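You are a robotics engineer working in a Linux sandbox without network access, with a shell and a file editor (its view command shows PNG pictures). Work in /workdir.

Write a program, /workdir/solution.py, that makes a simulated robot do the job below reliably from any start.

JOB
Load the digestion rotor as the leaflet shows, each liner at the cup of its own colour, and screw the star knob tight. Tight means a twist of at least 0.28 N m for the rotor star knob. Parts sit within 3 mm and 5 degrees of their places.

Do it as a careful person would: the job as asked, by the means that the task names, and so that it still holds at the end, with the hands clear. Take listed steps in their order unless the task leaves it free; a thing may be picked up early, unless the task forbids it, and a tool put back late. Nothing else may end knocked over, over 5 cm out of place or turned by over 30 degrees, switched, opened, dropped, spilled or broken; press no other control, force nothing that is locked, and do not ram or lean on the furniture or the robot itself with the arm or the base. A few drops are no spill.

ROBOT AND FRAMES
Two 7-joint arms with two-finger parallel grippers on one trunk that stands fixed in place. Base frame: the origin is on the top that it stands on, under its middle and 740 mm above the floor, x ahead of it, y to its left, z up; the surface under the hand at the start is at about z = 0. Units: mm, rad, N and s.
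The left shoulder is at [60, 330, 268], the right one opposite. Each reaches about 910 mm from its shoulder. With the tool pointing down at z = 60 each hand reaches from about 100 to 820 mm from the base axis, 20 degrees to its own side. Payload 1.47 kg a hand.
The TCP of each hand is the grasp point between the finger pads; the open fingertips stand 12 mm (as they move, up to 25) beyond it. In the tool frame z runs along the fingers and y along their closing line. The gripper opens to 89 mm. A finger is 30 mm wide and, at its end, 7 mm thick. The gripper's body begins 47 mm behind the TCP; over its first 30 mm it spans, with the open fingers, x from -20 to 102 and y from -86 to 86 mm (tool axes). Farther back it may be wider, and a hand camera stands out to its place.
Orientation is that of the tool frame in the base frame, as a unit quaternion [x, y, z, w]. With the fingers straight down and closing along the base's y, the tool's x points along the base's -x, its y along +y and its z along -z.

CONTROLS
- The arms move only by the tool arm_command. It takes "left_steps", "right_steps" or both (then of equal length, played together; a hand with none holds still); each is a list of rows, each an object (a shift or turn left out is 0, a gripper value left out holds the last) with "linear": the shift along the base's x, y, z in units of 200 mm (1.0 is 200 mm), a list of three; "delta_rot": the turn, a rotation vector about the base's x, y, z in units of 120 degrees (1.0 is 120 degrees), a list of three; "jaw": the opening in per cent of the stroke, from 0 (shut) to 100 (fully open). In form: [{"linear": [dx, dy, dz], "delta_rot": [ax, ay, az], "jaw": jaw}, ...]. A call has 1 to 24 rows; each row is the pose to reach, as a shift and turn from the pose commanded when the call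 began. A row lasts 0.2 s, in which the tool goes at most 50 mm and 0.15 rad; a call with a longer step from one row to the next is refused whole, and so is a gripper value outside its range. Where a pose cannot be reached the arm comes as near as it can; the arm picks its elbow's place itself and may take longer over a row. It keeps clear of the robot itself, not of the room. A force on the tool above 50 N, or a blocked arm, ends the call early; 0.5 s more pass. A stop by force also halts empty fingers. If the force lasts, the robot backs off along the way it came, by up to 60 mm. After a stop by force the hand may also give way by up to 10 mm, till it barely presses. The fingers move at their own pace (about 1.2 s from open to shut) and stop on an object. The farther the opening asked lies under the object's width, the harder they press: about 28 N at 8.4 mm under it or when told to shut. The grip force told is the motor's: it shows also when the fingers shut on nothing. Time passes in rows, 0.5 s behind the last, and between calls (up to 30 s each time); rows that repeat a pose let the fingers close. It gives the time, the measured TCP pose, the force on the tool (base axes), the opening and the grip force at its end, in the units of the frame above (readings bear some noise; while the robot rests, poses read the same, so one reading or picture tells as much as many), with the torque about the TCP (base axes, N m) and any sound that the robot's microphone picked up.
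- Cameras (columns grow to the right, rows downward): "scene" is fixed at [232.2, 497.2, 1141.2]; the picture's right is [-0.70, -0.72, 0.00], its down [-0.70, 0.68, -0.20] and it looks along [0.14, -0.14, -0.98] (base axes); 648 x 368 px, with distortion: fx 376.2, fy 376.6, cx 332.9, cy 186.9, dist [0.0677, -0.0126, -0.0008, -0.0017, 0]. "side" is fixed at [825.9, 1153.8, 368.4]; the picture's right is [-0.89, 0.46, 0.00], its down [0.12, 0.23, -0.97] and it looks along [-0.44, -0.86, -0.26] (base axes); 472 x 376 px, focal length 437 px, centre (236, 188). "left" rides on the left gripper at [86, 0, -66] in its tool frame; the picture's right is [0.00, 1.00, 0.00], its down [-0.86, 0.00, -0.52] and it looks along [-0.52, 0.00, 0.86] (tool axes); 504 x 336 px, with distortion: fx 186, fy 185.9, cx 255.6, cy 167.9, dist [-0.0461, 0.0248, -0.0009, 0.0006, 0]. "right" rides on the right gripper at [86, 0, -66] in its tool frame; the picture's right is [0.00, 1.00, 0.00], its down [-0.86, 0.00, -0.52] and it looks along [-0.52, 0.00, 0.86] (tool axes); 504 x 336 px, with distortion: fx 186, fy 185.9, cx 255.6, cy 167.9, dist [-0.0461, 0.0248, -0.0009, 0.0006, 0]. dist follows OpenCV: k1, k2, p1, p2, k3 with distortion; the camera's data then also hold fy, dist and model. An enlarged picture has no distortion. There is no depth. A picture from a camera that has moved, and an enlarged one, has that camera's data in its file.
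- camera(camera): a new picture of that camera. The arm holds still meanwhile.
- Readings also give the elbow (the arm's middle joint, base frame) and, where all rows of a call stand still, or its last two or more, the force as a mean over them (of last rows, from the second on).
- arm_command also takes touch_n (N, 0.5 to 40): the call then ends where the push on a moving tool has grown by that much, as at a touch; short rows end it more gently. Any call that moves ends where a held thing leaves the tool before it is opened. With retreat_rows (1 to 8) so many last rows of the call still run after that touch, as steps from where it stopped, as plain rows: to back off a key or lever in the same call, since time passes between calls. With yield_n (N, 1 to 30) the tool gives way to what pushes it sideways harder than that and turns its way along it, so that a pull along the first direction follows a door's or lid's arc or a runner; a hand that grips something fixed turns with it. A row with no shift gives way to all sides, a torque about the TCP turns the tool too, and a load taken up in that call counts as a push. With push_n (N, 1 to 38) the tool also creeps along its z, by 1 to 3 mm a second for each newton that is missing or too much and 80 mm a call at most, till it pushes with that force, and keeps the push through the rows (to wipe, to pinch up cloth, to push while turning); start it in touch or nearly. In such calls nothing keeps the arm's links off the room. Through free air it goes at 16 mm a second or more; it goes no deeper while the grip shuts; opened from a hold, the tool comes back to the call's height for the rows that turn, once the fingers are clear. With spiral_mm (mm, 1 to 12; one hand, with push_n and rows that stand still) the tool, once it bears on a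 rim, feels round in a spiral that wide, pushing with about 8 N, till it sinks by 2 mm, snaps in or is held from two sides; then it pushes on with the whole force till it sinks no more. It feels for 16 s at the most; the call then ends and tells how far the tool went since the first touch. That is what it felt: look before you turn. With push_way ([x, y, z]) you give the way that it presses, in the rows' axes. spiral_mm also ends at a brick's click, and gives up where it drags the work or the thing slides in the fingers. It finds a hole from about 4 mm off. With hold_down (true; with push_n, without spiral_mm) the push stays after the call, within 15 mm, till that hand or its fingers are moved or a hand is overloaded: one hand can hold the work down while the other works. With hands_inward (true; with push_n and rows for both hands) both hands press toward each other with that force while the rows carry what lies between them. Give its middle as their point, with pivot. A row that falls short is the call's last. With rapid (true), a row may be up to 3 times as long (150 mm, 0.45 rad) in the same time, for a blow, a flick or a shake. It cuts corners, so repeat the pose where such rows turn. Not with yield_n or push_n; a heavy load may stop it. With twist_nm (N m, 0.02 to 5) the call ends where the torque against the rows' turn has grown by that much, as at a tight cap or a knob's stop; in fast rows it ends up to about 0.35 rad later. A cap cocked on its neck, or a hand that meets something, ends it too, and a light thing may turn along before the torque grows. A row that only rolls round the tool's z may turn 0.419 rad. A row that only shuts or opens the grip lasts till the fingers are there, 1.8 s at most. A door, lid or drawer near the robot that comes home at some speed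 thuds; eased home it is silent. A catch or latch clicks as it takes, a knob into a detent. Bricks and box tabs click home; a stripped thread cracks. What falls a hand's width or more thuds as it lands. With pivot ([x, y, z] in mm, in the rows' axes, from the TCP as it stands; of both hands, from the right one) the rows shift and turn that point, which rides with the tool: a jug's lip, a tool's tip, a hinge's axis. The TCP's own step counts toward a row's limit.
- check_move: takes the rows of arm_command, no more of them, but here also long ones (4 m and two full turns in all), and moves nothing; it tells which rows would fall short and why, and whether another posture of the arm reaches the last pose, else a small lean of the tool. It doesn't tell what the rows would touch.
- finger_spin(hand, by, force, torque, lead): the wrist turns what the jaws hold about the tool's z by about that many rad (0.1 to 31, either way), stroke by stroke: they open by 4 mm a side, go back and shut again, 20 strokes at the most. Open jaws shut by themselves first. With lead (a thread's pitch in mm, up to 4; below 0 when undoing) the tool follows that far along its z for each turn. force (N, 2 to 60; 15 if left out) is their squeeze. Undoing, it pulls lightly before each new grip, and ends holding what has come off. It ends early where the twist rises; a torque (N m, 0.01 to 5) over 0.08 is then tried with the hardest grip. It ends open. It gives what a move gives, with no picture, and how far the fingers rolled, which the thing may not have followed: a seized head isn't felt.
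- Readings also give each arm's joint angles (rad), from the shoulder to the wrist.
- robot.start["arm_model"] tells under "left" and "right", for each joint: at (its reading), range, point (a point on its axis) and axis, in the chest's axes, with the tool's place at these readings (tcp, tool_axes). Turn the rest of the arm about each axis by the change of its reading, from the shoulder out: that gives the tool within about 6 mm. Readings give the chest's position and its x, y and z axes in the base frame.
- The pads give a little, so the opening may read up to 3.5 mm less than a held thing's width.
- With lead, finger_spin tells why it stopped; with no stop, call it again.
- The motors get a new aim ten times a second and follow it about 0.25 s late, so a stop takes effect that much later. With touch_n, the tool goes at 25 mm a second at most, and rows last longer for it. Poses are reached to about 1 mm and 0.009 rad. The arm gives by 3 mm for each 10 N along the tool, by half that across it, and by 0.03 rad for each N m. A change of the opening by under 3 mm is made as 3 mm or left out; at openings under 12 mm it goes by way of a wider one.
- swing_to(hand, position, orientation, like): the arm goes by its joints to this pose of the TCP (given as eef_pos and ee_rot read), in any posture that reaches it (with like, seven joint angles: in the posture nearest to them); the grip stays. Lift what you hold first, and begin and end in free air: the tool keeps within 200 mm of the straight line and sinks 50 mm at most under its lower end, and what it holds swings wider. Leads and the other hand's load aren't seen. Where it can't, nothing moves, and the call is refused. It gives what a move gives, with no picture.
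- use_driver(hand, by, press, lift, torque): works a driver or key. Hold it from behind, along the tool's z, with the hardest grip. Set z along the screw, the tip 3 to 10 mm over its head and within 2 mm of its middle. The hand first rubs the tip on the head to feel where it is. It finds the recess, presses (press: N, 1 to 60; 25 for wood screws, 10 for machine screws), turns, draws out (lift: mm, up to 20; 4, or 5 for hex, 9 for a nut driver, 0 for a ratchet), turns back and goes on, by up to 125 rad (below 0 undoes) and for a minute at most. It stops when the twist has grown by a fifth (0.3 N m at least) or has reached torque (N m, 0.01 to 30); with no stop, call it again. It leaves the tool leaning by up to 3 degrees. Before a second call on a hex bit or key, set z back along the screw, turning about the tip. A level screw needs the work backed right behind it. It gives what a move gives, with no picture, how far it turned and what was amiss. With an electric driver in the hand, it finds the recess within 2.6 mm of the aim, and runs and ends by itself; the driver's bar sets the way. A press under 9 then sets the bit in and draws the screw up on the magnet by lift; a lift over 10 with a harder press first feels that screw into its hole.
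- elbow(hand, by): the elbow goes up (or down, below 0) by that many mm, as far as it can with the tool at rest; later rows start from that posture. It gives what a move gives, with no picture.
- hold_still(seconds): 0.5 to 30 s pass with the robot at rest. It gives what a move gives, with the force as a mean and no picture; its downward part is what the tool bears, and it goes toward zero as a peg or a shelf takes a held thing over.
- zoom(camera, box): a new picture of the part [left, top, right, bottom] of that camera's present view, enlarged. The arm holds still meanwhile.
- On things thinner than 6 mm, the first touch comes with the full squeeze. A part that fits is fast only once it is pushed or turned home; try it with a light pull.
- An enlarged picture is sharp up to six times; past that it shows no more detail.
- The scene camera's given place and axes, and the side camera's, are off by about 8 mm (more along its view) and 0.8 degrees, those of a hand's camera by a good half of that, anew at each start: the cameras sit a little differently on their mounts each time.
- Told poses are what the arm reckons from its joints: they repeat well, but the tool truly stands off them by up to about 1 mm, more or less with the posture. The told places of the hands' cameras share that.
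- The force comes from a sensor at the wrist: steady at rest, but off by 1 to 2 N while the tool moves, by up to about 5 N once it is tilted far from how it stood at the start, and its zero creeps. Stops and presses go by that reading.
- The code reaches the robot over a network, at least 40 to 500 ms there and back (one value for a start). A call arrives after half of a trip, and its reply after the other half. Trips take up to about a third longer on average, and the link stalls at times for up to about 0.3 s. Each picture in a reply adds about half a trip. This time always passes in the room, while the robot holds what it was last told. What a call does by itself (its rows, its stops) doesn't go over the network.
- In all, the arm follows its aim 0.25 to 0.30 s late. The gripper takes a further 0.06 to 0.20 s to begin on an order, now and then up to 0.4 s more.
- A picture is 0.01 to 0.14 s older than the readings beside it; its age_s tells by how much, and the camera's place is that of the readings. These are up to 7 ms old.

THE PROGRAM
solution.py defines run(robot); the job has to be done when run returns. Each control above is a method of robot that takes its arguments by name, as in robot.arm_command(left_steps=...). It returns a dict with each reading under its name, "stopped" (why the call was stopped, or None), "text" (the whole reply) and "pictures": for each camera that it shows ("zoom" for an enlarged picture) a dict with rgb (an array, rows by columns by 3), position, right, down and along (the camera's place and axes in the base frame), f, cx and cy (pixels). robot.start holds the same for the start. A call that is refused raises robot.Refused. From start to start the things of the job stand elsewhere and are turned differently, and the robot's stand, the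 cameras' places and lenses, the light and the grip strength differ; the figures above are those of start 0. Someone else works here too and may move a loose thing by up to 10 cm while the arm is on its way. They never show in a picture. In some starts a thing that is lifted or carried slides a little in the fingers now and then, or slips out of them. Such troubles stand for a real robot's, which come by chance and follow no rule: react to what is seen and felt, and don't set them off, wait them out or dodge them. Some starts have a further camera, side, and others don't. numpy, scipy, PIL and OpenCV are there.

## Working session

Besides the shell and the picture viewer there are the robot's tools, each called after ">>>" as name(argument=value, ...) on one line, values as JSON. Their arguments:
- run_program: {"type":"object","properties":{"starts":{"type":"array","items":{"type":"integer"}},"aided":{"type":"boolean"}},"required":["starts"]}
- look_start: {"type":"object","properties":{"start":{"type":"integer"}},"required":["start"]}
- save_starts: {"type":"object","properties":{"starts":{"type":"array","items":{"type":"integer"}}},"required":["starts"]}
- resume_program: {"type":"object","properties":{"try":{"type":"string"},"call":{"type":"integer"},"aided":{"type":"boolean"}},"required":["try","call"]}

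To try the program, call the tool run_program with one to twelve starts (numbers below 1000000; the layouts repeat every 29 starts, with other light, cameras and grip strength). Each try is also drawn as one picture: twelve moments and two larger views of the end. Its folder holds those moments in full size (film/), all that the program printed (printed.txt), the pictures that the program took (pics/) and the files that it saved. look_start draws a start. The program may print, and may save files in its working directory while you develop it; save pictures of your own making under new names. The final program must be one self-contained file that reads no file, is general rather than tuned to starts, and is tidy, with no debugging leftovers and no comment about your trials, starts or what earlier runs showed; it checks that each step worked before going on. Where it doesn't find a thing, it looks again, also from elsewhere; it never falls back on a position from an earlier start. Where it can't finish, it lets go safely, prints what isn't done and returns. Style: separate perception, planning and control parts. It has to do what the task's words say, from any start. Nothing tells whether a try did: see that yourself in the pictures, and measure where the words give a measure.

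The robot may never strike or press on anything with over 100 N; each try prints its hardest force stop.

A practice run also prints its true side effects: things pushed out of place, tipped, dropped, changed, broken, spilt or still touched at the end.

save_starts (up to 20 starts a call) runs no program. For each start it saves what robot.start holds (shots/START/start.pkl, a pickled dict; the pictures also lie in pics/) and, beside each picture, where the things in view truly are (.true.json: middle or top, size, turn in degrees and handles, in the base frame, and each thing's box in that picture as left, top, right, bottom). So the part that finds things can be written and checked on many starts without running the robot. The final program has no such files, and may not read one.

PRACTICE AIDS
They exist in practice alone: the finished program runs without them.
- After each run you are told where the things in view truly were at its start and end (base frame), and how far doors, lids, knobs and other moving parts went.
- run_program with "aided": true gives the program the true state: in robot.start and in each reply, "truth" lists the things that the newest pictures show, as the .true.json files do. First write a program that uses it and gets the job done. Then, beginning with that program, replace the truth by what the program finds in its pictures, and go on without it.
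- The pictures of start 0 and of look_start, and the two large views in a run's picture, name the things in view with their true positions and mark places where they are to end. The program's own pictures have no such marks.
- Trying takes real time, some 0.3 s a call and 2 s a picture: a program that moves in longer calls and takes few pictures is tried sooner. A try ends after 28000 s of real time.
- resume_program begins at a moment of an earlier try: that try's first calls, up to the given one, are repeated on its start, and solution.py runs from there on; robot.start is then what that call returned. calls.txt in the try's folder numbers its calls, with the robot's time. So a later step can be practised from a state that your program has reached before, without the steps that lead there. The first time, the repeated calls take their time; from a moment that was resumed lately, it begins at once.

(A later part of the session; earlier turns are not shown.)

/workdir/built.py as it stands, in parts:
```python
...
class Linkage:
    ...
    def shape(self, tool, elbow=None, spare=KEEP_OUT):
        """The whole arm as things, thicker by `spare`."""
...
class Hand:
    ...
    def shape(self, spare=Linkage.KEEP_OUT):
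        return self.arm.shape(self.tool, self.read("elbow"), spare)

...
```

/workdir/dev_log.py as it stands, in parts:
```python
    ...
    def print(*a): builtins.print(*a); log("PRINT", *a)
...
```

```bash
cd /workdir && sed -n 50,66p runs/040_start135/calls.txt; ls runs/040_start135/film runs/040_start135/pics | head -90; sed -n 470,910p src/i_job.py
```

```text
50 62.7 s zoom
51 64.2 s arm_command
52 65.5 s arm_command
53 67.3 s arm_command
54 71.0 s arm_command
55 72.4 s arm_command
56 73.6 s arm_command
57 73.8 s camera
58 74.2 s zoom
59 76.8 s arm_command
60 76.9 s camera
61 77.4 s zoom
62 77.6 s zoom
63 81.4 s zoom
64 82.2 s zoom
65 83.0 s zoom
66 91.5 s zoom
runs/040_start135/film:
00_0s.png
01_27s.png
02_43s.png
03_65s.png
04_92s.png
05_113s.png
06_144s.png
07_182s.png
08_238s.png
09_302s.png
10_363s.png
11_442s.png

runs/040_start135/pics:
000_left.json
000_left.png
000_right.json
000_right.png
000_scene.json
000_scene.png
000_side.json
000_side.png
007_zoom.json
007_zoom.png
009_zoom.json
009_zoom.png
012_zoom.json
012_zoom.png
015_zoom.json
015_zoom.png
019_left.json
019_left.png
020_zoom.json
020_zoom.png
021_zoom.json
021_zoom.png
022_zoom.json
022_zoom.png
023_zoom.json
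023_zoom.png
024_zoom.json
024_zoom.png
025_zoom.json
025_zoom.png
027_zoom.json
027_zoom.png
028_zoom.json
028_zoom.png
029_zoom.json
029_zoom.png
030_zoom.json
030_zoom.png
031_zoom.json
031_zoom.png
032_zoom.json
032_zoom.png
033_zoom.json
033_zoom.png
035_left.json
035_left.png
037_zoom.json
037_zoom.png
038_zoom.json
038_zoom.png
039_zoom.json
039_zoom.png
040_zoom.json
040_zoom.png
044_left.json
044_left.png
045_zoom.json
045_zoom.png
048_left.json
048_left.png
053_left.json
053_left.png
058_zoom.json
058_zoom.png
060_zoom.json
060_zoom.png
069_left.json
069_left.png
070_zoom.json
070_zoom.png
073_left.json
073_left.png
074_zoom.json
074_zoom.png
075_zoom.json
        fallen, plans = [part for part in self.bench.loose if not part.stands], []
        for part in fallen:
            if part.upright and (plan := self.best_plan(self.seat_of(part), [part])):
                return replace(plan, direct=False)
        for hand, spare, part in itertools.product(self.bench.hands, (PICK_SPARE, 7.0), fallen):
            if not part.upright and not any(plan.worth > HANDY for plan in plans):
                cost = 6 * self.bench.hands.index(hand) + 0.5 * (PICK_SPARE - spare)
                plans += [Plan(worth - cost, hand, part, tool, GRIPS[part.kind].girth, spare)
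                          for worth, tool in self.righting_options(hand, part, spare)[:1]]
        return max(plans, key=lambda plan: plan.worth, default=None)

    def clearing_plan(self, parts):
        """A way to take away the standing part that is nearest to one of these; or None."""
        def nearness(other):
            return min(distance_to(part, thing_skin(other)).min() for part in parts)

        for other in sorted((other for other in self.bench.loose if other.stands and other not in parts), key=nearness):
            plan = self.best_plan(self.seat_of(other), [other]) if nearness(other) < 70 else None
            if plan is not None:
                return replace(plan, direct=False)
        return None

    def seat_of(self, part):
        return next(seat for seat in self.seats() if seat.takes(part) and seat not in self.bench.loaded)

    def count_in_seated(self):
        """Counts as loaded what was taken for loose, but is on its seat."""
        bench = self.bench
        for seat, part in itertools.product(self.seats(), list(bench.loose)):
            rider = carried(bench.rotor.pose.inverse(), [part])[0]
            if seat not in bench.loaded and seat.takes(part) and seat.bears(rider):
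                bench.loose.remove(part)
                bench.loaded[seat] = rider

    def fetch(self, seat):
        """Takes a part for an empty seat. Before that it stands up what has fallen, and moves what is in the way or badly placed."""
        bench = self.bench
        for _ in range(10):
            if seat not in bench.loaded and not any(map(seat.takes, bench.loose)):
                bench.search()
            self.count_in_seated()
            if seat in bench.loaded:
                return
            parts = list(filter(seat.takes, bench.loose))
            if not parts:
                raise Unfinished(f"no part was found for the {seat}")
            plan = self.righting_plan() or self.best_plan(seat, [part for part in parts if part.stands]) or self.clearing_plan(parts)
            if plan is None:
                raise Unfinished(f"the part for the {seat} is out of reach")
            log("choice", plan.hand.side, plan.worth, plan.direct)
            if plan.hand is not self.hand:
                bench.take_over(plan.hand)
            self.pick(plan)
            if plan.direct:
                return
            self.set_aside()
        raise Trouble("no grip was found that can seat the part")

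    def pick(self, plan):
        bench, hand, part = self.bench, self.hand, plan.part
        planned, gap = replace(part), plan.width + plan.spare
        hand.set_gap(gap)
        with self.trying(plan.tool):
            hand.travel(plan.tool.raised(OVER_PARTS), bench.room())
        bench.review(hand.picture())
        if part not in bench.loose:
            raise Trouble("the part is no longer where it was")
        if planned.upright and part.upright:
            tools = [plan.tool.shifted(part.pose.p - planned.pose.p) if not part.kind.period else part.pose @ planned.pose.inverse() @ plan.tool]
            options = best_descents(hand.arm, bench.room().without(part), tools, gap, OVER_PARTS)
        else:
            options = [] if planned.upright else self.righting_options(hand, part, plan.spare)
        if not options:
            raise Trouble("the way down to the part is not free")
        tool = max(options, key=lambda option: option[0] + 4 * option[1].is_near(plan.tool, 15.0, 0.15))[1]
        log("pick", part.kind.name, part.colour, part.pose.p, "moved", part.middle - planned.middle, part.score, polar(hand.arm, tool))
        with self.trying(tool):
            if not tool.is_near(plan.tool, 15.0, 0.15):
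                hand.travel(tool.raised(OVER_PARTS), bench.room())
            self.grip(part, tool, plan.width)
            self.unstick()
            bench.loose.remove(part)
            hand.move(tool.raised(OVER_PARTS), 30.0)
        self.check_grip()

    def grip(self, part, tool, width):
        """Comes down on a part from straight above, with a look just over it (and beside it, if it stands), and closes on it."""
        hand = self.hand
        hand.check_way(tool)
        hand.move(tool.raised(hand.tool.p[2] - tool.p[2]))
        brink = thing_skin(part)[:, 2].max() + 8 - tool.place(hand.skin())[:, 2].min()
        for stop in (tool.raised(brink), tool):
            if hand.feel_down(stop, touch=5.0) and hand.tool.p[2] > tool.p[2] + 2.0:
                raise TableInDoubt("the hand met something on the way down")
            if stop is not tool or part.stands:
                seen = self.confirm(part)
        hand.close_on(width)
        held = held_by(hand.tool, seen)
        hand.held = held.shifted(held.middle * [0, -1, 0])

    def confirm(self, part):
        """The part from close by, if it is still where the fingers are heading."""
        picture, screens = self.hand.close_up(thing_skin(part, 1.3)), self.bench.screens(part)
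        seen = fit_pose(picture, settle(picture, part, screens, 3.0), screens, STANDING if part.stands else LEANING)
        if seen.score < 0.4 and not part.stands:
            seen = find_again(picture, part, screens, 4.0)
        log("confirm", part.kind.name, seen.score, seen.middle - part.middle, shown_share(picture, part, screens))
        debug_picture(picture, [seen], screens, "confirm")
        if seen.score < 0.4 or level_distance(seen.middle, part.middle) > 4.5:
            raise Trouble("the part is no longer where it was")
        return seen

    def unstick(self):
        """Lifts a gripped part a little, and leaves it if it doesn't come freely."""
        hand = self.hand
        tool = hand.tool
        if hand.play(straight(tool, tool.raised(12), 4.0), touch_n=10.0) and hand.grips:
            hand.play([tool, tool])
            hand.release()
            raise Trouble("the part does not come free")

    def check_grip(self):
        if not self.hand.grips:
            raise Trouble("the part has left the fingers")

    # ---- Setting a part down

    def set_down_pose(self):
        """A tool pose that leaves the held part on the table, as upright as may be, where a good grip is to be had if it can."""
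        hand, room = self.hand, self.bench.room()
        gap, spots = hand.width + RELEASE_SPARE, self.bench.free_spots(hand.arm, room)
        for tilt, rest in rests_of(hand.held, gap):
            lying, tools = tilt > 1.3, []
            for spot in spots:
                options = put_poses(hand.arm, room, rest.inverse(), gap, Pose.standing(*spot), ANY_TURN[::4 if lying else 1], OVER_PARTS)
                for _, tool in self.untried_first(hand, options)[:6 if lying else 1]:
                    part = carried(tool, [hand.held])[0]
                    if room.distance(thing_skin(part), 30.0).min() > 12:
                        tools.append(tool)
                        if self.is_handy(part):
                            return tool
            if tools:
                return tools[0]
        raise Unfinished(f"there is no free spot to set the {hand.held.kind.name} down")

    def is_handy(self, part):
        """Whether one grip would take a part on from there: to its seat or, if it lies, to standing."""
        if part.upright:
            plan = self.best_plan(self.seat_of(part), [part.shifted(-part.lowest * UP)])
            return plan is not None and plan.direct
        return not part.kind.long or any(worth > HANDY for worth, _ in self.righting_options(self.hand, part))

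    def glance_at_held(self):
        """Brings the held part's pose up to date if it can be made out."""
        hand = self.hand
        with suppress(Trouble):
            self.measure_held(hand.close_up(thing_skin(hand.load, 1.5)))
        self.check_grip()

    def set_aside(self):
        """Leaves the held part on the table."""
        bench, hand = self.bench, self.hand
        self.glance_at_held()
        planned = self.set_down_pose()
        place = planned @ hand.held.pose
        log("set down", hand.held.kind.name, place.p, np.degrees(place.tilt), polar(hand.arm, planned))
        with self.trying(planned):
            hand.travel(planned.raised(OVER_PARTS), bench.room())
            self.glance_at_held()
            tool = place @ hand.held.pose.inverse()
            if not tool.is_near(planned, 8.0, 0.06):
                raise Trouble("the part has slid in the fingers")
            hand.check_way(tool)
            hand.move(tool.raised(30), 25.0)
            hand.feel_down(tool.raised(-tool.place(hand_skin(round(hand.gap)))[:, 2].min() - 5), [tool.p[2]])
        self.check_grip()
        part = hand.load
        log("  down", hand.tool.p - tool.p, hand.read("contact_force"), hand.read("joint angles"))
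        hand.release()
        if part.upright and abs(part.lowest) < 6:
            bench.loose.append(replace(part, pose=Pose.standing(*part.pose.p[:2], yaw=part.pose.yaw)))
        else:
            bench.lost.append(part)
        hand.move(tool.raised(OVER_PARTS), 30.0)
        bench.search(far=False)

    # ---- Seating a part

    def measure_held(self, picture):
        hand = self.hand
        self.check_grip()
        shade = fingers(hand.tool, hand.gap - 4.0)   # right beside the pads, a part's edges are lost in their shade
        seen = find_held(picture, hand.load, hand.tool, [shade])
        change = hand.held.pose.inverse() @ hand.tool.inverse() @ seen.pose  # dev
        log("held", seen.score, "shift", change.p, "turn", Rotation.from_matrix(change.R).as_rotvec(degrees=True), "gap", hand.gap)
        debug_picture(picture, [seen], [shade], "held")
        if seen.score < (0.5 if seen.pose.is_near(hand.load.pose, 4.0, 0.1) else SURE):
            raise GripInDoubt("the part in the fingers could not be made out")
        hand.held = replace(hand.held, pose=hand.tool.inverse() @ seen.pose)

    def measure(self, picture, thing, slack):
        screens = self.bench.screens(thing)
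        seen = fit_pose(picture, settle(picture, thing, screens, 4.5), screens, slack)
        log("measure", thing.kind.name, seen.score, "shift", seen.pose.p - thing.pose.p, "top", seen.top - thing.top, "tilt", np.degrees(seen.pose.tilt))
        debug_picture(picture, [seen], screens, "measure")
        if seen.score < 0.35:
            raise RotorInDoubt(f"the {thing.kind.name} is not where it was")
        return seen

    def aim(self, seat, place, whole):
        """Measures the held part and its seat in one picture; returns the part's pose when seated."""
        bench, hand = self.bench, self.hand
        below = replace(seat, kind=SUPPORTS.get(seat.kind))
        support = bench.rotor if whole or below not in bench.loaded else bench.assembly()[below]
        picture = hand.close_up(np.vstack([thing_skin(hand.load), thing_skin(support)]))
        self.measure_held(picture)
        seen = self.measure(picture, support, STANDING if support is bench.rotor else LEANING)
        if support is bench.rotor:
            bench.rotor = replace(seen, pose=Pose.standing(*seen.pose.p, yaw=seen.pose.yaw))
            middle = bench.rotor.pose.place(seat.pose.p)
        else:
            middle = seen.top + (seat.pose.p[2] - seat.rim) * UP
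            ideal = (bench.rotor.pose.place(seat.pose.p) - middle) * [1, 1, 0]
            middle += ideal * min(0.4 / np.linalg.norm(ideal), 1.0)
        yaw = place.yaw - (wrap(place.yaw - bench.rotor.pose.yaw, np.pi / 2) if seat.kind is CROSS else 0)
        return Pose.standing(*middle, yaw=yaw)

    def insert(self, seat):
        bench, hand = self.bench, self.hand
        options = self.put_options(hand, seat, hand.held, hand.width)
        if not options:
            raise Trouble("this grip can't seat the part")
        if seat.kind is KNOB:
            options.sort(key=lambda option: -min(hand.arm.roll(option[1]), 2.1) - min(option[0], 8))
        tool = options[0][1]
        self.tried.append(tool)
        log("put", seat, options[0][0], polar(hand.arm, tool))
        place = tool @ hand.held.pose
        hand.travel(tool.raised(seat.hover - place.p[2]), bench.room())
        place = self.aim(seat, place, whole=True)
        hover = min(seat.hover, seat.rim + (55 if seat.kind is CROSS else 35)) - place.p[2]
        for _ in range(3):
            hand.move(place.raised(hover) @ hand.held.pose.inverse(), 25.0)
            place = self.aim(seat, place, whole=False)
            log("  off", hand.load.pose.p - place.p, np.degrees(hand.load.pose.tilt), hand.read("joint angles"))
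            if level_distance(hand.load.pose.p, place.p) < 1.5 and hand.load.pose.tilt < 0.03:
                break
        tool = place @ hand.held.pose.inverse()
        hand.check_way(tool.raised(seat.let_go(hand.held.pose)))
        rim = tool.p[2] + seat.rim - seat.pose.p[2]
        hand.move(tool.raised(rim - tool.p[2] + 8), 15.0)
        edges = [rim, tool.p[2]] + {CROSS: [tool.p[2] + 15], KNOB: [rim - 5]}.get(seat.kind, [])
        free = THREAD_LENGTH if seat.kind is KNOB else seat.let_go(hand.held.pose)
        touched = False
        for touch in (4.0, 7.0, 10.0):
            touched |= hand.feel_down(tool.raised(free - (0.0 if seat.kind is LINER and free > 2 else 5.0)), edges, touch)
            self.check_grip()
            if hand.tool.p[2] < tool.p[2] + free + 1.5 or hand.read("contact_force")[2] > 6:
                break
        short = hand.tool.p[2] - tool.p[2] - free
        log("  down", touched, "short", short, hand.tool.p - tool.p, hand.read("contact_force"), hand.gap)
        if short > 3.5:
            hand.move(hand.tool.raised(hover - free - short), 10.0)
            raise GripInDoubt(f"the part stopped {short:.0f} mm short of its seat")
        if not touched and not free:
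            hand.move(hand.tool.raised(hover - short), 10.0)
            raise RotorInDoubt("the part did not meet its seat")
        if seat.kind is KNOB:
            hand.twist(max(free_turns(hand.arm, bench.room(), hand.tool)[1] * KNOB_STEP, -4.5), axis=place.p, push_n=5.0)
            log("  twisted", hand.tool.p - tool.p, hand.read("contact_force"))
        pose = hand.load.pose.raised(0.0 if seat.kind is KNOB else -free - short)
        bench.loaded[seat] = replace(hand.held, pose=bench.rotor.pose.inverse() @ pose)
        hand.release()
        hand.move(hand.tool.raised(max(70.0, OVER_ROTOR + 25 - hand.tool.p[2])), 20.0)

    def sight(self, seat):
        """Measures a loaded part from where the hand is or, failing that, from other sides."""
        bench, hand = self.bench, self.hand
        for _ in itertools.chain([None], bench.visit(bench.assembly()[seat].pose.p, 265.0)):
            part = bench.assembly()[seat]
            with suppress(Trouble):
                picture = hand.close_up(thing_skin(part))
                seen = self.measure_knob(picture, part) if seat.kind is KNOB else self.measure(picture, part, LEANING)
                log("  coloured", coloured_like(picture, seen))
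                if seen.score > (SURE if seat.kind is KNOB else 0.75) or seen.score > 0.5 and coloured_like(picture, seen):
                    bench.loaded[seat] = replace(seen, pose=bench.rotor.pose.inverse() @ seen.pose)
                    return seen
        return None

    def inspect(self, seat):
        """Checks that a part sits in its place, and takes it out again if not."""
        bench, hand = self.bench, self.hand
        part = self.sight(seat)
        if part is None:
            bench.lost.append(bench.assembly()[seat])
            del bench.loaded[seat]
            raise Trouble("the part is not in its seat")
        log("  seated", seat, bench.loaded[seat].pose.p - seat.pose.p, np.degrees(part.pose.tilt))
        if seat.kind is KNOB or seat.holds(bench.loaded[seat]):
            return
        room = bench.room().cleared(part.pose.p, SLEEVE, LINER, part.kind)
        for lean in np.radians(LEANS):
            for _, tool in pick_poses(hand.arm, room, part, lean, GRIPS[part.kind].depths[-1])[:1]:
                rise = seat.hover - part.pose.p[2]
                hand.set_gap(GRIPS[part.kind].width + RELEASE_SPARE)
                hand.travel(tool.raised(rise), bench.room())
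                self.grip(part, tool, GRIPS[part.kind].width)
                self.unstick()
                del bench.loaded[seat]
                hand.move(tool.raised(rise), 8.0)
                raise Trouble("the part sat off its place")
        raise Unfinished(f"the {seat} sits off its place")

    # ---- The knob

    def measure_knob(self, picture, knob):
        """The knob on the spindle, at any height of the thread and any turn."""
        screens = self.bench.screens(knob)
        guesses = [replace(knob, pose=Pose.standing(*knob.pose.p[:2], SEAT_HEIGHTS[KNOB] + height))
                   for height in np.arange(0, THREAD_LENGTH + 1, 1.5)]
        seen = max((settle(picture, guess, screens, 4.5, any_yaw=True) for guess in guesses), key=lambda thing: thing.score)
        seen = fit_pose(picture, seen, screens, UPRIGHT)
        log("knob off axis", seen.pose.p - self.bench.rotor.pose.p)
        log("measure knob", seen.score, seen.pose.p - knob.pose.p, seen.pose.p[2], seen.pose.yaw)
        debug_picture(picture, [seen], screens, "knob")
        if seen.score < 0.35:
            raise Trouble("the knob could not be made out")
        return seen

    def tighten(self):
        """Runs the knob down its thread, stroke by stroke, and tightens it; returns the twist."""
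        bench, hand, seat = self.bench, self.hand, Seat(KNOB)
        knob = self.sight(seat)
        if knob is None:
            self.checked.discard(seat)
            raise Trouble("the knob is not to be seen on the spindle")
        room = bench.room().cleared(knob.pose.p, KNOB)
        grips = pick_poses(hand.arm, room, knob, 0.0, 13.0, rise=70.0)
        if not grips:
            raise Unfinished("the knob is out of the hand's reach")
        wrench = Wrench(hand, grips[0][1], *free_turns(hand.arm, room, grips[0][1]))
        log("wrench", wrench.stroke, knob.pose.p[2])
        hand.set_gap(GRIPS[KNOB].width + PICK_SPARE)
        hand.travel(wrench.tool.raised(70), bench.room())
        hand.move(wrench.tool.raised(25), 25.0)
        if hand.feel_down(wrench.tool, touch=5.0):
            raise RotorInDoubt("the hand met something on the way down")
        twist, left = 0.0, knob.pose.p[2] - seat.pose.p[2]
        for _ in range(80):
            if wrench.run(slowly=left - wrench.sunk < 2.0):
                twist = wrench.tighten(AIMED_TWIST)
            if twist >= LEAST_TWIST or wrench.sunk > left + 4.0:
                break
        hand.set_gap(GRIPS[KNOB].width + PICK_SPARE)
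        hand.move(hand.tool.raised(70), 20.0)
        if twist < LEAST_TWIST:
            raise Trouble("the knob did not come tight")
        if self.sight(seat) is None or abs(bench.loaded[seat].pose.p[2] - seat.pose.p[2]) > 2.4:
            raise Trouble("the knob is tight but not down on the cross")
        return twist

    # ---- After trouble

    def recover(self, seat, trouble):
        """Gets the hand back into free air, and the knowledge of the table up to date."""
        bench, hand = self.bench, self.hand
        spot, dropped = hand.tool.p, hand.held and not hand.grips
        if dropped:
            part, hand.held = hand.load, None
            log("lost at", part.pose.p, hand.gap)
            if level_distance(part.pose.p, bench.rotor.pose.p) < 150:
                self.doubt_last_step()
            if seat and seat.takes(part) and level_distance(part.pose.p, bench.rotor.pose.place(seat.pose.p)) < 12:
                bench.loaded[seat] = replace(part, pose=seat.pose)
            else:
                bench.lost.append(replace(part, pose=Pose.standing(*part.pose.p[:2])))
        self.back_off()
        bench.review(hand.picture())
        if isinstance(trouble, (RotorInDoubt, GripInDoubt)) and bench.check_rotor():
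            self.doubt_last_step()
        if isinstance(trouble, TableInDoubt) or dropped and bench.lost:
            bench.look_round(spot, all_sides=True)
        if hand.held is None:
            bench.search(far=False)
        elif isinstance(trouble, GripInDoubt):
            self.set_aside()

    def doubt_last_step(self):
        """Has the parts that lie uppermost on the rotor inspected again."""
        kinds = [seat.kind for seat in self.bench.loaded]
        self.checked = {seat for seat in self.checked if seat.kind is not kinds[-1]}

    def back_off(self):
        """Opens empty fingers, and lifts the hand over the parts on the table."""
        hand = self.hand
        if hand.held is None:
            hand.set_gap(max(hand.gap + 3, hand.width + RELEASE_SPARE))
        lowest = hand.tool.place(hand.skin())[:, 2].min()
        with suppress(Trouble):
            if lowest < OVER_PARTS:
                hand.move(hand.tool.raised(OVER_PARTS - lowest), 20.0)

    # ---- The end

    def outstanding(self):
        """The steps that are not done."""
        if self.bench.rotor is None:
            return ["everything"]
        return [str(seat) for seat in self.seats() if seat not in self.checked] + ["tightening the knob"]

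    def stand_back(self):
        """Sets down what is still held, and takes the hand well clear of the things."""
        hand = self.hand
        for _ in range(3):
            if hand.held and hand.grips:
                with suppress(Unfinished, *SETBACKS):
                    self.back_off()
                    self.set_aside()
        with suppress(Trouble):
            if hand.held and hand.grips:
                hand.feel_down(hand.tool.raised(-hand.load.lowest - 5))
                hand.release()
            hand.held = None
            self.back_off()
            hand.move(hand.tool.raised(max(OVER_ROTOR + 120 - hand.tool.p[2], 0)))
        if self.bench.rotor is not None:
            self.bench.park(hand, self.bench.room())


def run(robot):
    loader = Loader(Bench(robot))
    try:
        loader.bench.survey()
        log("parts", [(part.kind.name, part.colour, part.pose.p.round()[:2].tolist()) for part in loader.bench.loose], loader.bench.missing())
        loader.work()
        print(f"The rotor is loaded and the knob tightened to {loader.twist:.2f} N m.")
    except (Unfinished, *SETBACKS) as reason:
        print(f"Stopped because {reason}. Not done: {', '.join(loader.outstanding())}.")
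    loader.stand_back()
```

```bash
cd /workdir && python3 - <<'E'
import cv2, numpy as np
d='runs/040_start135/'
ims=[cv2.imread(d+'pics/'+n) for n in ('069_left.png','073_left.png')]
ims=[cv2.resize(i,None,fx=1.4,fy=1.4) for i in ims]
top=np.hstack(ims)
f=[cv2.imread(d+'film/'+n) for n in ('03_65s.png','04_92s.png')]
print(f[0].shape)
f=[cv2.resize(i,(top.shape[1]//2,int(i.shape[0]*top.shape[1]//2/i.shape[1]))) for i in f]
b=np.hstack(f)
cv2.imwrite('view/a.png',np.vstack([top[:,:b.shape[1]],b]))
E
```

```text
(400, 640, 3)
```

View /workdir/view/a.png

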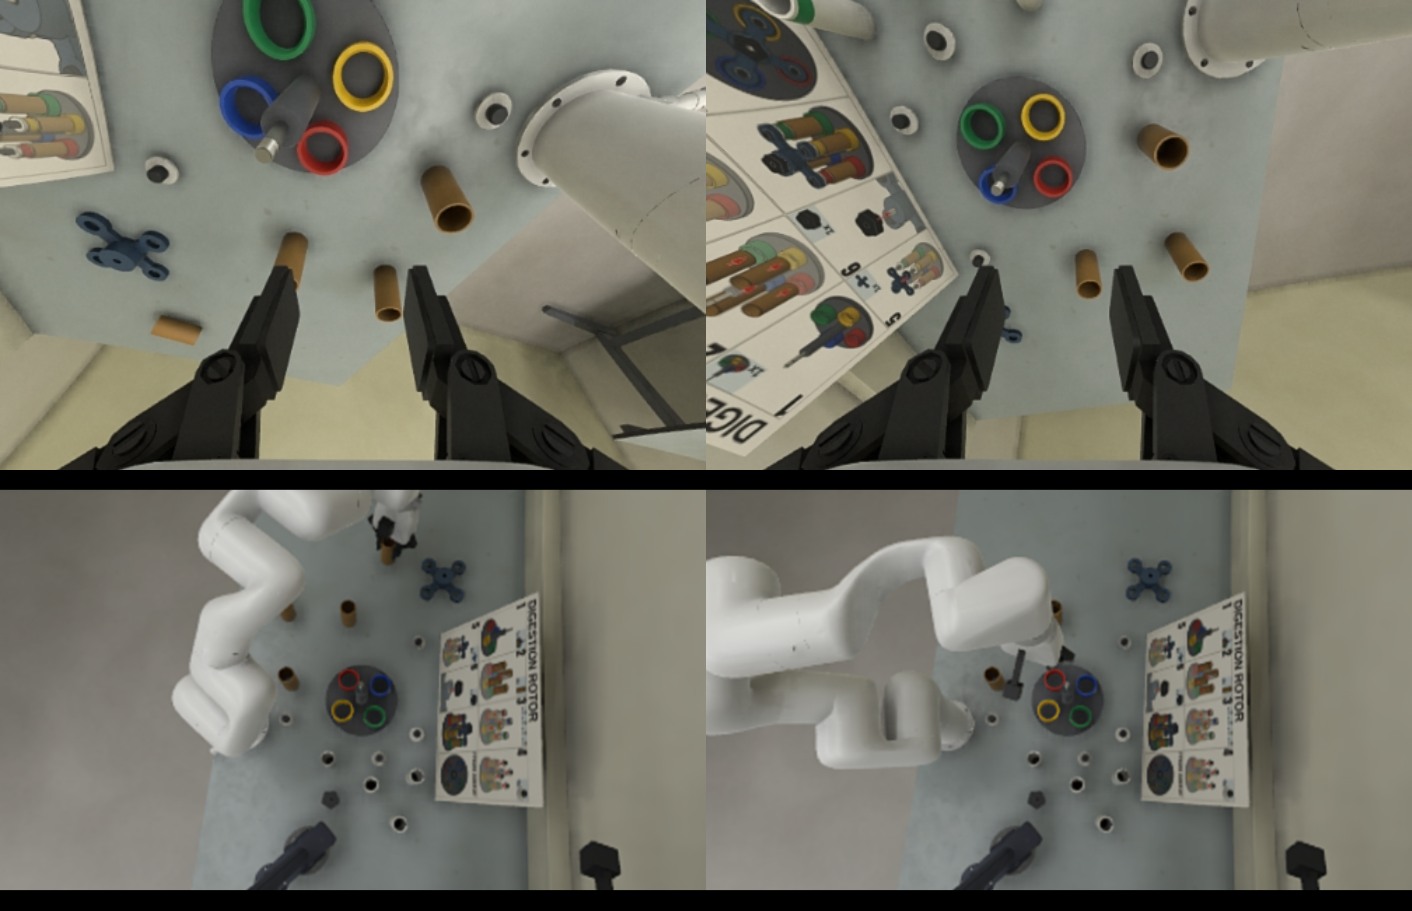

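```bash
cd /workdir && for d in runs/0[2-4]*_start*; do if [ -f $d/log.txt ] && grep -q "lost at" $d/log.txt && ! grep -q -i "induce\|DROP" $d/log.txt; then echo "== $d"; grep -n -E "lost at" $d/log.txt | while IFS=: read n rest; do sed -n "1,${n}p" $d/log.txt | grep -E " pick | put " | tail -2 | cut -c1-130; echo "$rest"; sed -n "${n},\$p" $d/log.txt | grep -E "found .* 0\.[6-9][0-9] " | head -1; done; fi; done 2>/dev/null | head -150
```

```text
== runs/024_start14
133 put sleeve at the green cup 16.77 [  0.27 366.33  81.81   0.16  -0.     0.34   0.  ]
145 put sleeve at the green cup 16.77 [  0.27 382.17  85.27   0.15   0.01   0.57  -0.  ]
155 lost at [ 410.26 -234.75   66.21] 29.40
173 found sleeve [ 481.81 -211.87   41.82] 0.00 0.80 None True True
== runs/025_start14
337 put liner at the green cup 16.89 [  0.26 363.94 125.4    0.07   0.     0.    -0.  ]
350 pick lid None [ 632.45 -292.27    0.  ] moved [-0.62 -1.29  0.  ] 0.90 [  0.07 573.63  39.98  -0.07   0.     0.    -0.  ]
359 lost at [ 632.38 -292.89  113.  ] 8.10
362 found lid [ 643.11 -291.81   13.98] 0.00 0.91 None True True
== runs/026_start14
170 put liner at the red cup 12.75 [  0.41 199.5  125.61   1.95  -0.01  -0.    -0.  ]
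186 pick liner yellow [ 470.15 -327.85    0.  ] moved [ 2.67 -0.52  0.  ] 0.80 [  0.01 410.1   86.38  -0.01   0.     0.    -0.  ]
195 lost at [ 469.74 -327.65  106.81] 22.00
198 found liner [ 470.09 -327.65   52.09] 0.00 0.90 yellow True True
== runs/029_start39
 56 pick sleeve None [221.24 -75.17   0.  ] moved [-1.43 -0.51  0.05] 0.94 [  1.01 305.26  68.49   0.04  -0.     0.52  -0.  ]
 65 lost at [220.94 -74.73  54.61] 30.00
 69 found sleeve [222.94 -75.34  41.42] 0.00 0.96 None True True
== runs/033_start130
284 pick lid None [ 402.87 -404.22    0.  ] moved [ 1.05 -0.38  0.  ] 0.92 [ -0.21 350.89  39.98  -0.05   0.     0.    -0.  ]
293 put lid at the blue cup 16.98 [  0.48 340.67 150.34   0.02   0.01  -0.     0.  ]
294 lost at [ 386.27 -227.    222.75] 7.60
300 found lid [ 403.77 -286.82   30.71] 0.93 0.87 None True True
== runs/036_start1039
 62 pick sleeve None [599.96 280.58   0.  ] moved [-0.71  1.63  0.27] 0.93 [ -0.09 542.2   89.66   0.09   0.     0.    -0.  ]
 71 put sleeve at the yellow cup 11.90 [ -0.5  210.41 104.46  -2.3   -0.     0.01   0.  ]
 72 lost at [596.37 278.02 222.24] 30.00
 75 found sleeve [597.22 279.75  41.87] 0.00 0.96 None True True
263 pick lid None [522.96 611.96   0.  ] moved [-2.49  0.87  0.04] 0.90 [  0.55 542.11  39.98  -0.02   0.     0.     0.  ]
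272 put lid at the yellow cup 14.60 [ -0.5  210.43 150.34  -1.6   -0.     0.     0.  ]
273 lost at [533.01 421.75 183.15] 8.50
276 found lid [598.95 484.43  13.98] 0.00 0.92 None True True
== runs/036_start136
213 put liner at the green cup 16.48 [ -0.65 344.61 125.25  -0.35  -0.    -0.    -0.  ]
226 pick liner blue [168.64  35.28   0.  ] moved [ 0.63 -0.02  0.  ] 0.80 [ -1.22 314.17  86.38  -0.09   0.     0.     0.  ]
235 lost at [168.97  35.89 115.4 ] 21.60
238 found liner [170.48  35.38  52.16] 0.00 0.91 blue True True
352 put lid at the blue cup 16.94 [ -0.43 362.88 154.06   0.04  -0.     0.34   0.  ]
365 pick cross None [711.44 439.9    0.  ] moved [-0.53  3.19  0.49] 0.87 [  0.17 660.53  34.65   0.22   0.    -0.     0.  ]
374 lost at [710.3  439.42 119.43] 37.60
377 found cross [711.37 441.18  14.76] 0.00 0.91 None True True
== runs/040_start135
 44 pick sleeve None [626.53 433.65   0.  ] moved [ 1.34 -2.28  0.34] 0.93 [  0.18 576.98  66.08   0.08  -0.     0.17   0.  ]
 53 put sleeve at the yellow cup 12.15 [ -0.59 246.9   80.59  -2.04  -0.     0.18   0.  ]
 55 lost at [289.97 235.42 181.51] 29.90
 78 found sleeve [216.04 336.35  42.  ] 0.00 0.92 None True False
== runs/040_start139
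203 pick liner blue [68.24 56.93  0.  ] moved [0.43 0.37 0.  ] 0.81 [ -1.54 273.09  86.38  -0.55   0.     0.     0.  ]
212 put liner at the blue cup 16.97 [ -0.38 360.76 125.35   0.02   0.     0.    -0.  ]
213 lost at [221.54  63.58 148.26] 21.60
216 found liner [166.28  50.85  52.04] 0.00 0.87 blue True True
== runs/040_start165
 63 pick sleeve None [513.25 498.24   0.  ] moved [ 0.4  -0.94  0.12] 0.91 [  0.36 484.32  66.08  -0.09  -0.     0.17   0.  ]
 72 lost at [513.14 498.63 121.61] 30.10
 75 found sleeve [509.52 502.18  41.85] 0.00 0.94 None True True
259 pick lid None [562.55 426.81   0.  ] moved [ 0.59 -0.19  0.  ] 0.89 [  0.19 511.61  39.98   0.07   0.     0.     0.  ]
268 put lid at the yellow cup 14.77 [ -0.62 267.12 150.08  -1.49  -0.    -0.    -0.  ]
269 lost at [417.79 239.47 181.39] 8.40
272 found lid [484.56 255.09  14.02] 0.00 0.91 None True True
```

```bash
cd /workdir && sed -n '70,$p' runs/040_start135/log.txt | grep -v -E "pic [0-9]|elbow|arrived|fallen\?|found .* 0\.[0-4][0-9] |TRACE" | cut -c1-170 | head -70
```

```text
 79 found sleeve [272.09 185.82  75.82] 9.79 0.82 None True True
 83 review fallen sleeve [280.25 205.57  86.88] [ 8.16 19.75 11.06] 22.10 0.80
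 87 review fallen sleeve [265.18 211.64  86.36] [-15.07   6.06  -0.52] 21.88 0.80
 87 choice left 8.71 False
 93 review fallen sleeve [267.05 208.93  81.83] [ 1.87 -2.7  -4.52] 21.66 0.31
 93 gone sleeve [261.62 196.39  47.38] 0.31
 94 PRINT sleeve at the yellow cup: the part is no longer where it was
108 found sleeve [253.78 208.13  96.46] 37.04 0.57 None False True
120 found sleeve [262.77 170.14  80.34] 10.87 0.62 None True True
120 choice left 14.03 False
125 review fallen sleeve [250.37 182.22 101.67] [-12.4   12.08  21.33] 20.18 0.21
125 gone sleeve [256.17 165.76  39.09] 0.21
125 PRINT sleeve at the yellow cup: the part is no longer where it was
132 found sleeve [262.63 200.94  75.68] 8.99 0.84 None True True
132 choice left -0.39 False
137 review fallen sleeve [266.18 183.91  77.87] [  3.55 -17.04   2.19] 14.28 0.40
137 gone sleeve [259.58 195.14  34.19] 0.40
137 PRINT sleeve at the yellow cup: the part is no longer where it was
152 found sleeve [251.91 209.46  99.5 ] 39.24 0.59 None False True
163 found sleeve [267.31 186.98  77.15] 17.08 0.86 None True True
163 choice left -8.59 False
167 review fallen sleeve [267.04 191.4   46.35] [ -0.27   4.42 -30.8 ] 30.38 0.20
167 gone sleeve [266.59 199.29  37.  ] 0.20
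169 PRINT sleeve at the yellow cup: the part is no longer where it was
184 found sleeve [255.36 192.63  88.05] 17.17 0.81 None True True
184 choice left 15.18 False
190 review fallen sleeve [276.8  200.88 119.82] [21.43  8.26 31.77] 8.27 0.27
190 gone sleeve [266.67 197.71  47.92] 0.27
190 PRINT sleeve at the yellow cup: the part is no longer where it was
198 found sleeve [262.97 220.63  81.08] 8.60 0.64 None True True
198 choice left 15.66 False
203 review fallen sleeve [252.29 225.23  63.89] [-10.68   4.6  -17.19] 19.73 0.18
203 gone sleeve [259.84 226.08  39.55] 0.18
203 PRINT sleeve at the yellow cup: the part is no longer where it was
215 found sleeve [249.58 199.59  74.7 ] 8.98 0.69 None True True
215 choice left 12.62 False
219 review fallen sleeve [252.21 185.49  88.31] [  2.63 -14.11  13.6 ] 17.94 0.25
219 gone sleeve [251.59 205.83  33.22] 0.25
219 PRINT sleeve at the yellow cup: the part is no longer where it was
234 found sleeve [245.32 183.81  76.54] 9.11 0.65 None True True
234 choice left 9.96 False
238 review fallen sleeve [250.3  187.97  77.12] [4.98 4.16 0.57] 9.41 0.08
238 gone sleeve [246.42 177.26  35.07] 0.08
238 PRINT sleeve at the yellow cup: the part is no longer where it was
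253 found sleeve [252.18 186.56  87.92] 20.53 0.83 None True True
253 choice left 12.38 False
259 review fallen sleeve [273.58 190.1  138.93] [21.4   3.55 51.02] 11.21 0.26
259 gone sleeve [266.73 188.86  48.58] 0.26
259 PRINT sleeve at the yellow cup: the part is no longer where it was
259 PRINT Stopped because 10 tries at one step failed. Not done: sleeve at the yellow cup, sleeve at the red cup, sleeve at the green cup, sleeve at the blue cup, liner a
262 swung left [ 0.07 -0.7  -0.01  2.33 -0.    1.52  0.67] [ 0.14  1.   -0.12]
263 swung left [-0.54 -0.55  0.    2.12 -0.    1.56  0.52] [-0.52  0.11  0.46]
264 swung left [-1.05 -0.41 -0.    1.93 -0.    1.62  0.39] [ 0.84 -0.12 -0.15]
265 swung left [-1.52 -0.27 -0.05  1.71 -0.01  1.69  0.28] [1.21 0.07 0.23]
266 swung left [-2.08 -0.1  -0.02  1.45  0.    1.79  0.14] [ 0.13 -0.11 -0.08]
267 swung left [-2.3   0.1  -0.36  1.13  0.03  1.93 -0.03] [ 0.81 -0.2  -0.1 ]
```

```bash
cd /workdir && cat src/b_perception.py | sed -n 1,211p; grep -n -B2 "found sleeve \[272.09\|review fallen sleeve \[280.25\|found sleeve \[267.31" runs/040_start135/log.txt; grep -A1 "review fallen sleeve \[280.25" runs/040_start135/log.txt; cat sheet.py
```

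```text
# ======================================================================================
# Perception
# ======================================================================================

class Picture:
    """A picture with its camera. `mount` is that camera's correction (turn, shift), shared by its pictures."""

    def __init__(self, shot, mount=None):
        self.rgb = shot["rgb"]
        self.size = np.array(self.rgb.shape[1::-1])
        self.mount = np.zeros(6) if mount is None else mount
        u, _, v = np.linalg.svd(np.column_stack([shot["right"], shot["down"], shot["along"]]))
        self.told = Pose(np.asarray(shot["position"], float), u @ v)
        self.focal = np.array([shot["f"], shot.get("fy", shot["f"])])
        self.centre = np.array([shot["cx"], shot["cy"]]) - 0.5
        self.dist = shot.get("dist")
        self._maps = {}

    @property
    def pose(self):
        return self.told @ Pose(self.mount[3:], spin(self.mount[:3]))

    def project(self, points):
        """Pixel places of points; what lies behind or far beside the camera lands outside the picture."""
        pose = self.pose
        local = (points - pose.p) @ pose.R
        ray = local[..., :2] / np.maximum(local[..., 2:], 1e-3)
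        if self.dist is not None:
            k1, k2, p1, p2, k3 = self.dist
            x, y = ray[..., 0], ray[..., 1]
            r2 = np.minimum(x * x + y * y, 3.0)
            gain = 1 + r2 * (k1 + r2 * (k2 + r2 * k3))
            ray = np.stack([x * gain + 2 * p1 * x * y + p2 * (r2 + 2 * x * x),
                            y * gain + 2 * p2 * x * y + p1 * (r2 + 2 * y * y)], axis=-1)
        return np.clip(ray * self.focal + self.centre, -3e4, 3e4)

    def inside(self, pixels, border=1.0):
        return np.all((pixels >= border) & (pixels <= self.size - 1 - border), axis=-1)

    def scale(self, point):
        """Pixels per mm at a point."""
        pose = self.pose
        return self.focal[0] / max((point - pose.p) @ pose.R[:, 2], 1.0)

    def smooth(self, sigma):
        """The picture, blurred by about sigma pixels, on a logarithmic scale."""
        key = "smooth", round(np.log2(max(sigma, 0.7)) * 2)
        if key not in self._maps:
            blurred = cv2.GaussianBlur(self.rgb.astype(np.float32), (0, 0), 2 ** (key[1] / 2))
            self._maps[key] = np.log(blurred + 20)
        return self._maps[key]

    def edge_directions(self, sigma):
        """Per pixel, cosine and sine of twice the edge normal's angle, fading where there is only grain."""
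        key = "edges", round(np.log2(max(sigma, 0.7)) * 2)
        if key not in self._maps:
            image = self.smooth(sigma)
            gx, gy = cv2.Scharr(image, -1, 1, 0) / 32, cv2.Scharr(image, -1, 0, 1) / 32
            xx, yy, xy = (gx * gx).sum(2), (gy * gy).sum(2), (gx * gy).sum(2)
            grain = max(6 * np.quantile((xx + yy)[::4, ::4], 0.35), (0.02 / 2 ** (key[1] / 2)) ** 2)
            self._maps[key] = np.dstack([xx - yy, 2 * xy]) / (xx + yy + grain)[..., None]
        return self._maps[key]

    def colour(self, points):
        """The median colour at these points, or None if most of them are out of view."""
        pixels = self.project(points)
        seen = self.inside(pixels)
        return np.median(sample(self.rgb, pixels[seen]), axis=0) if seen.mean() >= 0.5 else None


def sample(image, pixels):
    """Interpolated values of an image at pixel places of any shape; 0 outside."""
    flat = pixels.reshape(-1, 2).astype(np.float32)
    padded = np.concatenate([flat, np.zeros((512 - len(flat) % 512, 2), np.float32)]).reshape(-1, 512, 2)
    values = cv2.remap(image, padded, None, cv2.INTER_LINEAR)
    return values.reshape(-1, *image.shape[2:])[:len(flat)].reshape(pixels.shape[:-1] + image.shape[2:])


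def hue_and_saturation(rgb):
    hsv = cv2.cvtColor(np.asarray(rgb, np.float32).reshape(1, -1, 3) / 255, cv2.COLOR_RGB2HSV)
    hsv = hsv.reshape(np.shape(rgb))
    return hsv[..., 0], hsv[..., 1]


def hue_gaps(hue):
    """How far a hue lies from each of the four marking colours, in degrees."""
    return np.abs(wrap(np.asarray(hue)[..., None] - np.array(list(HUES.values())), 360.0))


# ---- The leaflet and the rotor, from afar ---------------------------------------------

LEAFLET_STEP = 12.0
LEAFLET_PRINT = (  # the dark patches of its face: across, up, half width, half height, darkness
    (-150, 172, 43, 24, 1.0), (-150, 205, 8, 25, 0.7), (-52, 170, 42, 22, 0.4), (-52, 205, 33, 26, 0.8),
    (50, 170, 40, 22, 0.4), (50, 205, 30, 26, 0.35), (152, 170, 37, 22, 0.4), (152, 205, 28, 26, 0.25),
    (-152, 42, 37, 30, 0.4), (-152, 88, 30, 14, 0.9), (-52, 22, 52, 16, 0.45), (-52, 76, 19, 15, 1.2),
    (52, 48, 46, 28, 1.0), (52, 85, 36, 34, 1.0), (152, 68, 45, 45, 1.1), (-70, 288, 135, 11, 0.5),
    (-17, 128, 12, 10, 1.0))


def leaflet_pattern():
    """Sample places across and up the leaflet's face, and how light it is at each."""
    across = np.arange(-LEAFLET_WIDTH / 2, LEAFLET_WIDTH / 2 - 1, LEAFLET_STEP) + LEAFLET_STEP / 2
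    up = np.arange(0, LEAFLET_LENGTH - 1, LEAFLET_STEP) + LEAFLET_STEP / 2
    light = np.zeros((len(up), len(across)))
    for u, v, half_u, half_v, darkness in LEAFLET_PRINT:
        reach = np.hypot((across[None] - u) / (half_u + 3), (up[:, None] - v) / (half_v + 3))
        light = np.minimum(light, -darkness * np.clip((1.15 - reach) / 0.4, 0, 1))
    return across, up, light


def leaflet_face(pose, across, up):
    """Points on the face of a leaflet whose x runs along its foot and whose y points to the wall."""
    slope = np.array([0.0, np.sin(LEAFLET_LEAN), np.cos(LEAFLET_LEAN)])
    return pose.place(up[:, None, None] * slope + across[None, :, None] * np.array([1.0, 0.0, 0.0]))


def leaflet_likeness(pictures, points, patterns, windows):
    """Evidence for each pattern (a column, with its window) in each set of face points (a row)."""
    total = 0.0
    for picture in pictures:
        pixels = picture.project(points)
        seen = picture.inside(pixels).astype(np.float32)
        sigma = 4 * picture.focal[0] / max(picture.pose.p[2] - 100, 200)
        light = sample(picture.smooth(sigma)[..., 1].copy(), pixels) * seen
        count = np.maximum(seen @ windows, 1.0)
        light_sum, pattern_sum = light @ windows, seen @ patterns
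        joint = light @ patterns - light_sum * pattern_sum / count
        light_spread = light ** 2 @ windows - light_sum ** 2 / count + count * 0.01
        pattern_spread = seen @ patterns ** 2 - pattern_sum ** 2 / count + 1.0
        total = total + np.maximum(joint, 0) ** 2 / (light_spread * pattern_spread) * count / windows.sum(0)
    return total


def refine_leaflet(pictures, guess):
    across, up, light = leaflet_pattern()
    pattern = light.reshape(-1, 1)

    def moved(x):
        return Pose(guess.p + [x[0], x[1], 0], turn(x[2] / 200) @ guess.R)

    def cost(x):
        points = leaflet_face(moved(x), across, up).reshape(1, -1, 3)
        return -leaflet_likeness(pictures, points, pattern, np.ones_like(pattern)).item()

    best = minimize(cost, np.zeros(3), method="Nelder-Mead",
                    options={"initial_simplex": np.vstack([np.zeros(3), 8 * np.eye(3)]), "xatol": 0.5, "fatol": 1e-3})
    return moved(best.x), -best.fun


def find_leaflet(pictures):
    """The pose of the leaflet's foot and the evidence for it, searched all over the table."""
    across, up, light = leaflet_pattern()
    strip = np.arange(-900, 901, LEAFLET_STEP)
    shifts = len(strip) - len(across) + 1
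    patterns, windows = np.zeros((2, len(up), len(strip), shifts), np.float32)
    for i in range(shifts):
        patterns[:, i:i + len(across), i], windows[:, i:i + len(across), i] = light, 1
    patterns, windows = patterns.reshape(-1, shifts), windows.reshape(-1, shifts)
    distances = np.arange(100, 850, 18.0)
    found = []
    for yaw in np.radians(np.arange(-180, 1, 6.0)):
        feet = [Pose(distance * turn(yaw)[:, 1], turn(yaw)) for distance in distances]
        points = np.array([leaflet_face(foot, strip, up).reshape(-1, 3) for foot in feet], np.float32)
        evidence = leaflet_likeness(pictures, points, patterns, windows)
        i, j = np.unravel_index(evidence.argmax(), evidence.shape)
        found.append((evidence[i, j], feet[i].shifted((strip[j] - across[0]) * feet[i].R[:, 0])))
    found.sort(key=lambda item: -item[0])
    return max((refine_leaflet(pictures, pose) for _, pose in found[:4]), key=lambda item: item[1])


def table_grid(centre, reach, step, height):
    axis = np.arange(-reach, reach + step / 2, step)
    x, y = np.meshgrid(centre[0] + axis, centre[1] + axis)
    return np.dstack([x, y, np.full_like(x, height)])


def ring_kernel(step, *rings):
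    """A filter that adds up the weighted means over rings, each given as (inner, outer, weight)."""
    half = int(max(ring[1] for ring in rings) / step) + 1
    radius = np.hypot(*np.mgrid[-half:half + 1, -half:half + 1]) * step
    kernel = np.zeros_like(radius)
    for inner, outer, weight in rings:
        cover = np.clip(np.minimum(radius - inner if inner else step, outer - radius) / step + 0.5, 0, 1)
        kernel += weight * cover / cover.sum()
    return kernel.astype(np.float32)


def find_rotor(picture, centre, reach):
    """The rotor, by its four coloured cups: its pose, their colours in turn, and a score up to 1."""
    step = 3.0 if reach > 150 else 1.5
    grid = table_grid(centre, reach + PLATE_RADIUS, step, CUP_TOP - 4)
    hue, saturation = hue_and_saturation(sample(picture.rgb, picture.project(grid)))
    members = np.clip((saturation[..., None] - 0.22) / 0.2, 0, 1) * np.clip(2 - hue_gaps(hue) / [12, 10, 30, 20], 0, 1)
    kernel = ring_kernel(step, (CUP_INNER - 1, CUP_OUTER, 1.0), (0, 9, -0.5), (36, 42, -1.0))
    rings = cv2.filter2D(members.astype(np.float32), -1, kernel)
    any_ring = np.maximum(rings.max(2), 0)
    best = (-1.0,)
    for yaw in np.radians(np.arange(0, 90, step)):
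        offsets = np.rint(CUP_CIRCLE / step * toward(yaw + np.arange(4) * np.pi / 2)[:, :2]).astype(int)
        total = sum(np.roll(any_ring, (-dy, -dx), (0, 1)) for dx, dy in offsets)
        row, column = np.unravel_index(total.argmax(), total.shape)
        if total[row, column] > best[0]:
            best = total[row, column], yaw, row, column, offsets
    _, yaw, row, column, offsets = best
    match = rings[(row + offsets[:, 1]) % len(rings), (column + offsets[:, 0]) % len(rings)]
    cups, colours = linear_sum_assignment(-match)
    pose = Pose.standing(*grid[row, column, :2], yaw=yaw)
    return pose, [list(HUES)[i] for i in colours], match[cups, colours].mean()

94- 78 fallen? sleeve [263.95 193.25  90.  ] 30.00 0.44
95- 79    pic 17
96: 79 found sleeve [272.09 185.82  75.82] 9.79 0.82 None True True
--
99- 81     [call 81 elbow] None 
100- 81 arrived left [ 0.25 -0.81  0.09  2.43  0.07  1.52  0.67]
101: 83 review fallen sleeve [280.25 205.57  86.88] [ 8.16 19.75 11.06] 22.10 0.80
--
237-162 fallen? sleeve [263.95 189.25  90.  ] 30.00 0.40
238-163    pic 57
239:163 found sleeve [267.31 186.98  77.15] 17.08 0.86 None True True
 83 review fallen sleeve [280.25 205.57  86.88] [ 8.16 19.75 11.06] 22.10 0.80
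 83    pic 18
import cv2,numpy as np,sys
def sheet(files,cols,out='/workdir/view/a.png',size=(504,336),gamma=1.0):
    ims=[]
    for f in files:
        im=cv2.imread(f) if isinstance(f,str) else f
        s=min(size[0]/im.shape[1],size[1]/im.shape[0])
        if abs(s-1)>0.02 or s<1: im=cv2.resize(im,None,fx=s,fy=s,interpolation=cv2.INTER_AREA)
        t=np.zeros((size[1],size[0],3),np.uint8); im=im[:size[1],:size[0]]; t[:im.shape[0],:im.shape[1]]=(255*(im/255.)**gamma).astype(np.uint8)
        if isinstance(f,str): cv2.putText(t,f.split('/')[-1][:-4],(4,14),0,.5,(255,0,255))
        ims.append(t)
    while len(ims)%cols: ims.append(ims[0]*0)
    cv2.imwrite(out,np.vstack([np.hstack(ims[i:i+cols]) for i in range(0,len(ims),cols)]))
if __name__=='__main__': sheet(sys.argv[3:],int(sys.argv[2]),'/workdir/view/'+sys.argv[1]+'.png')
```

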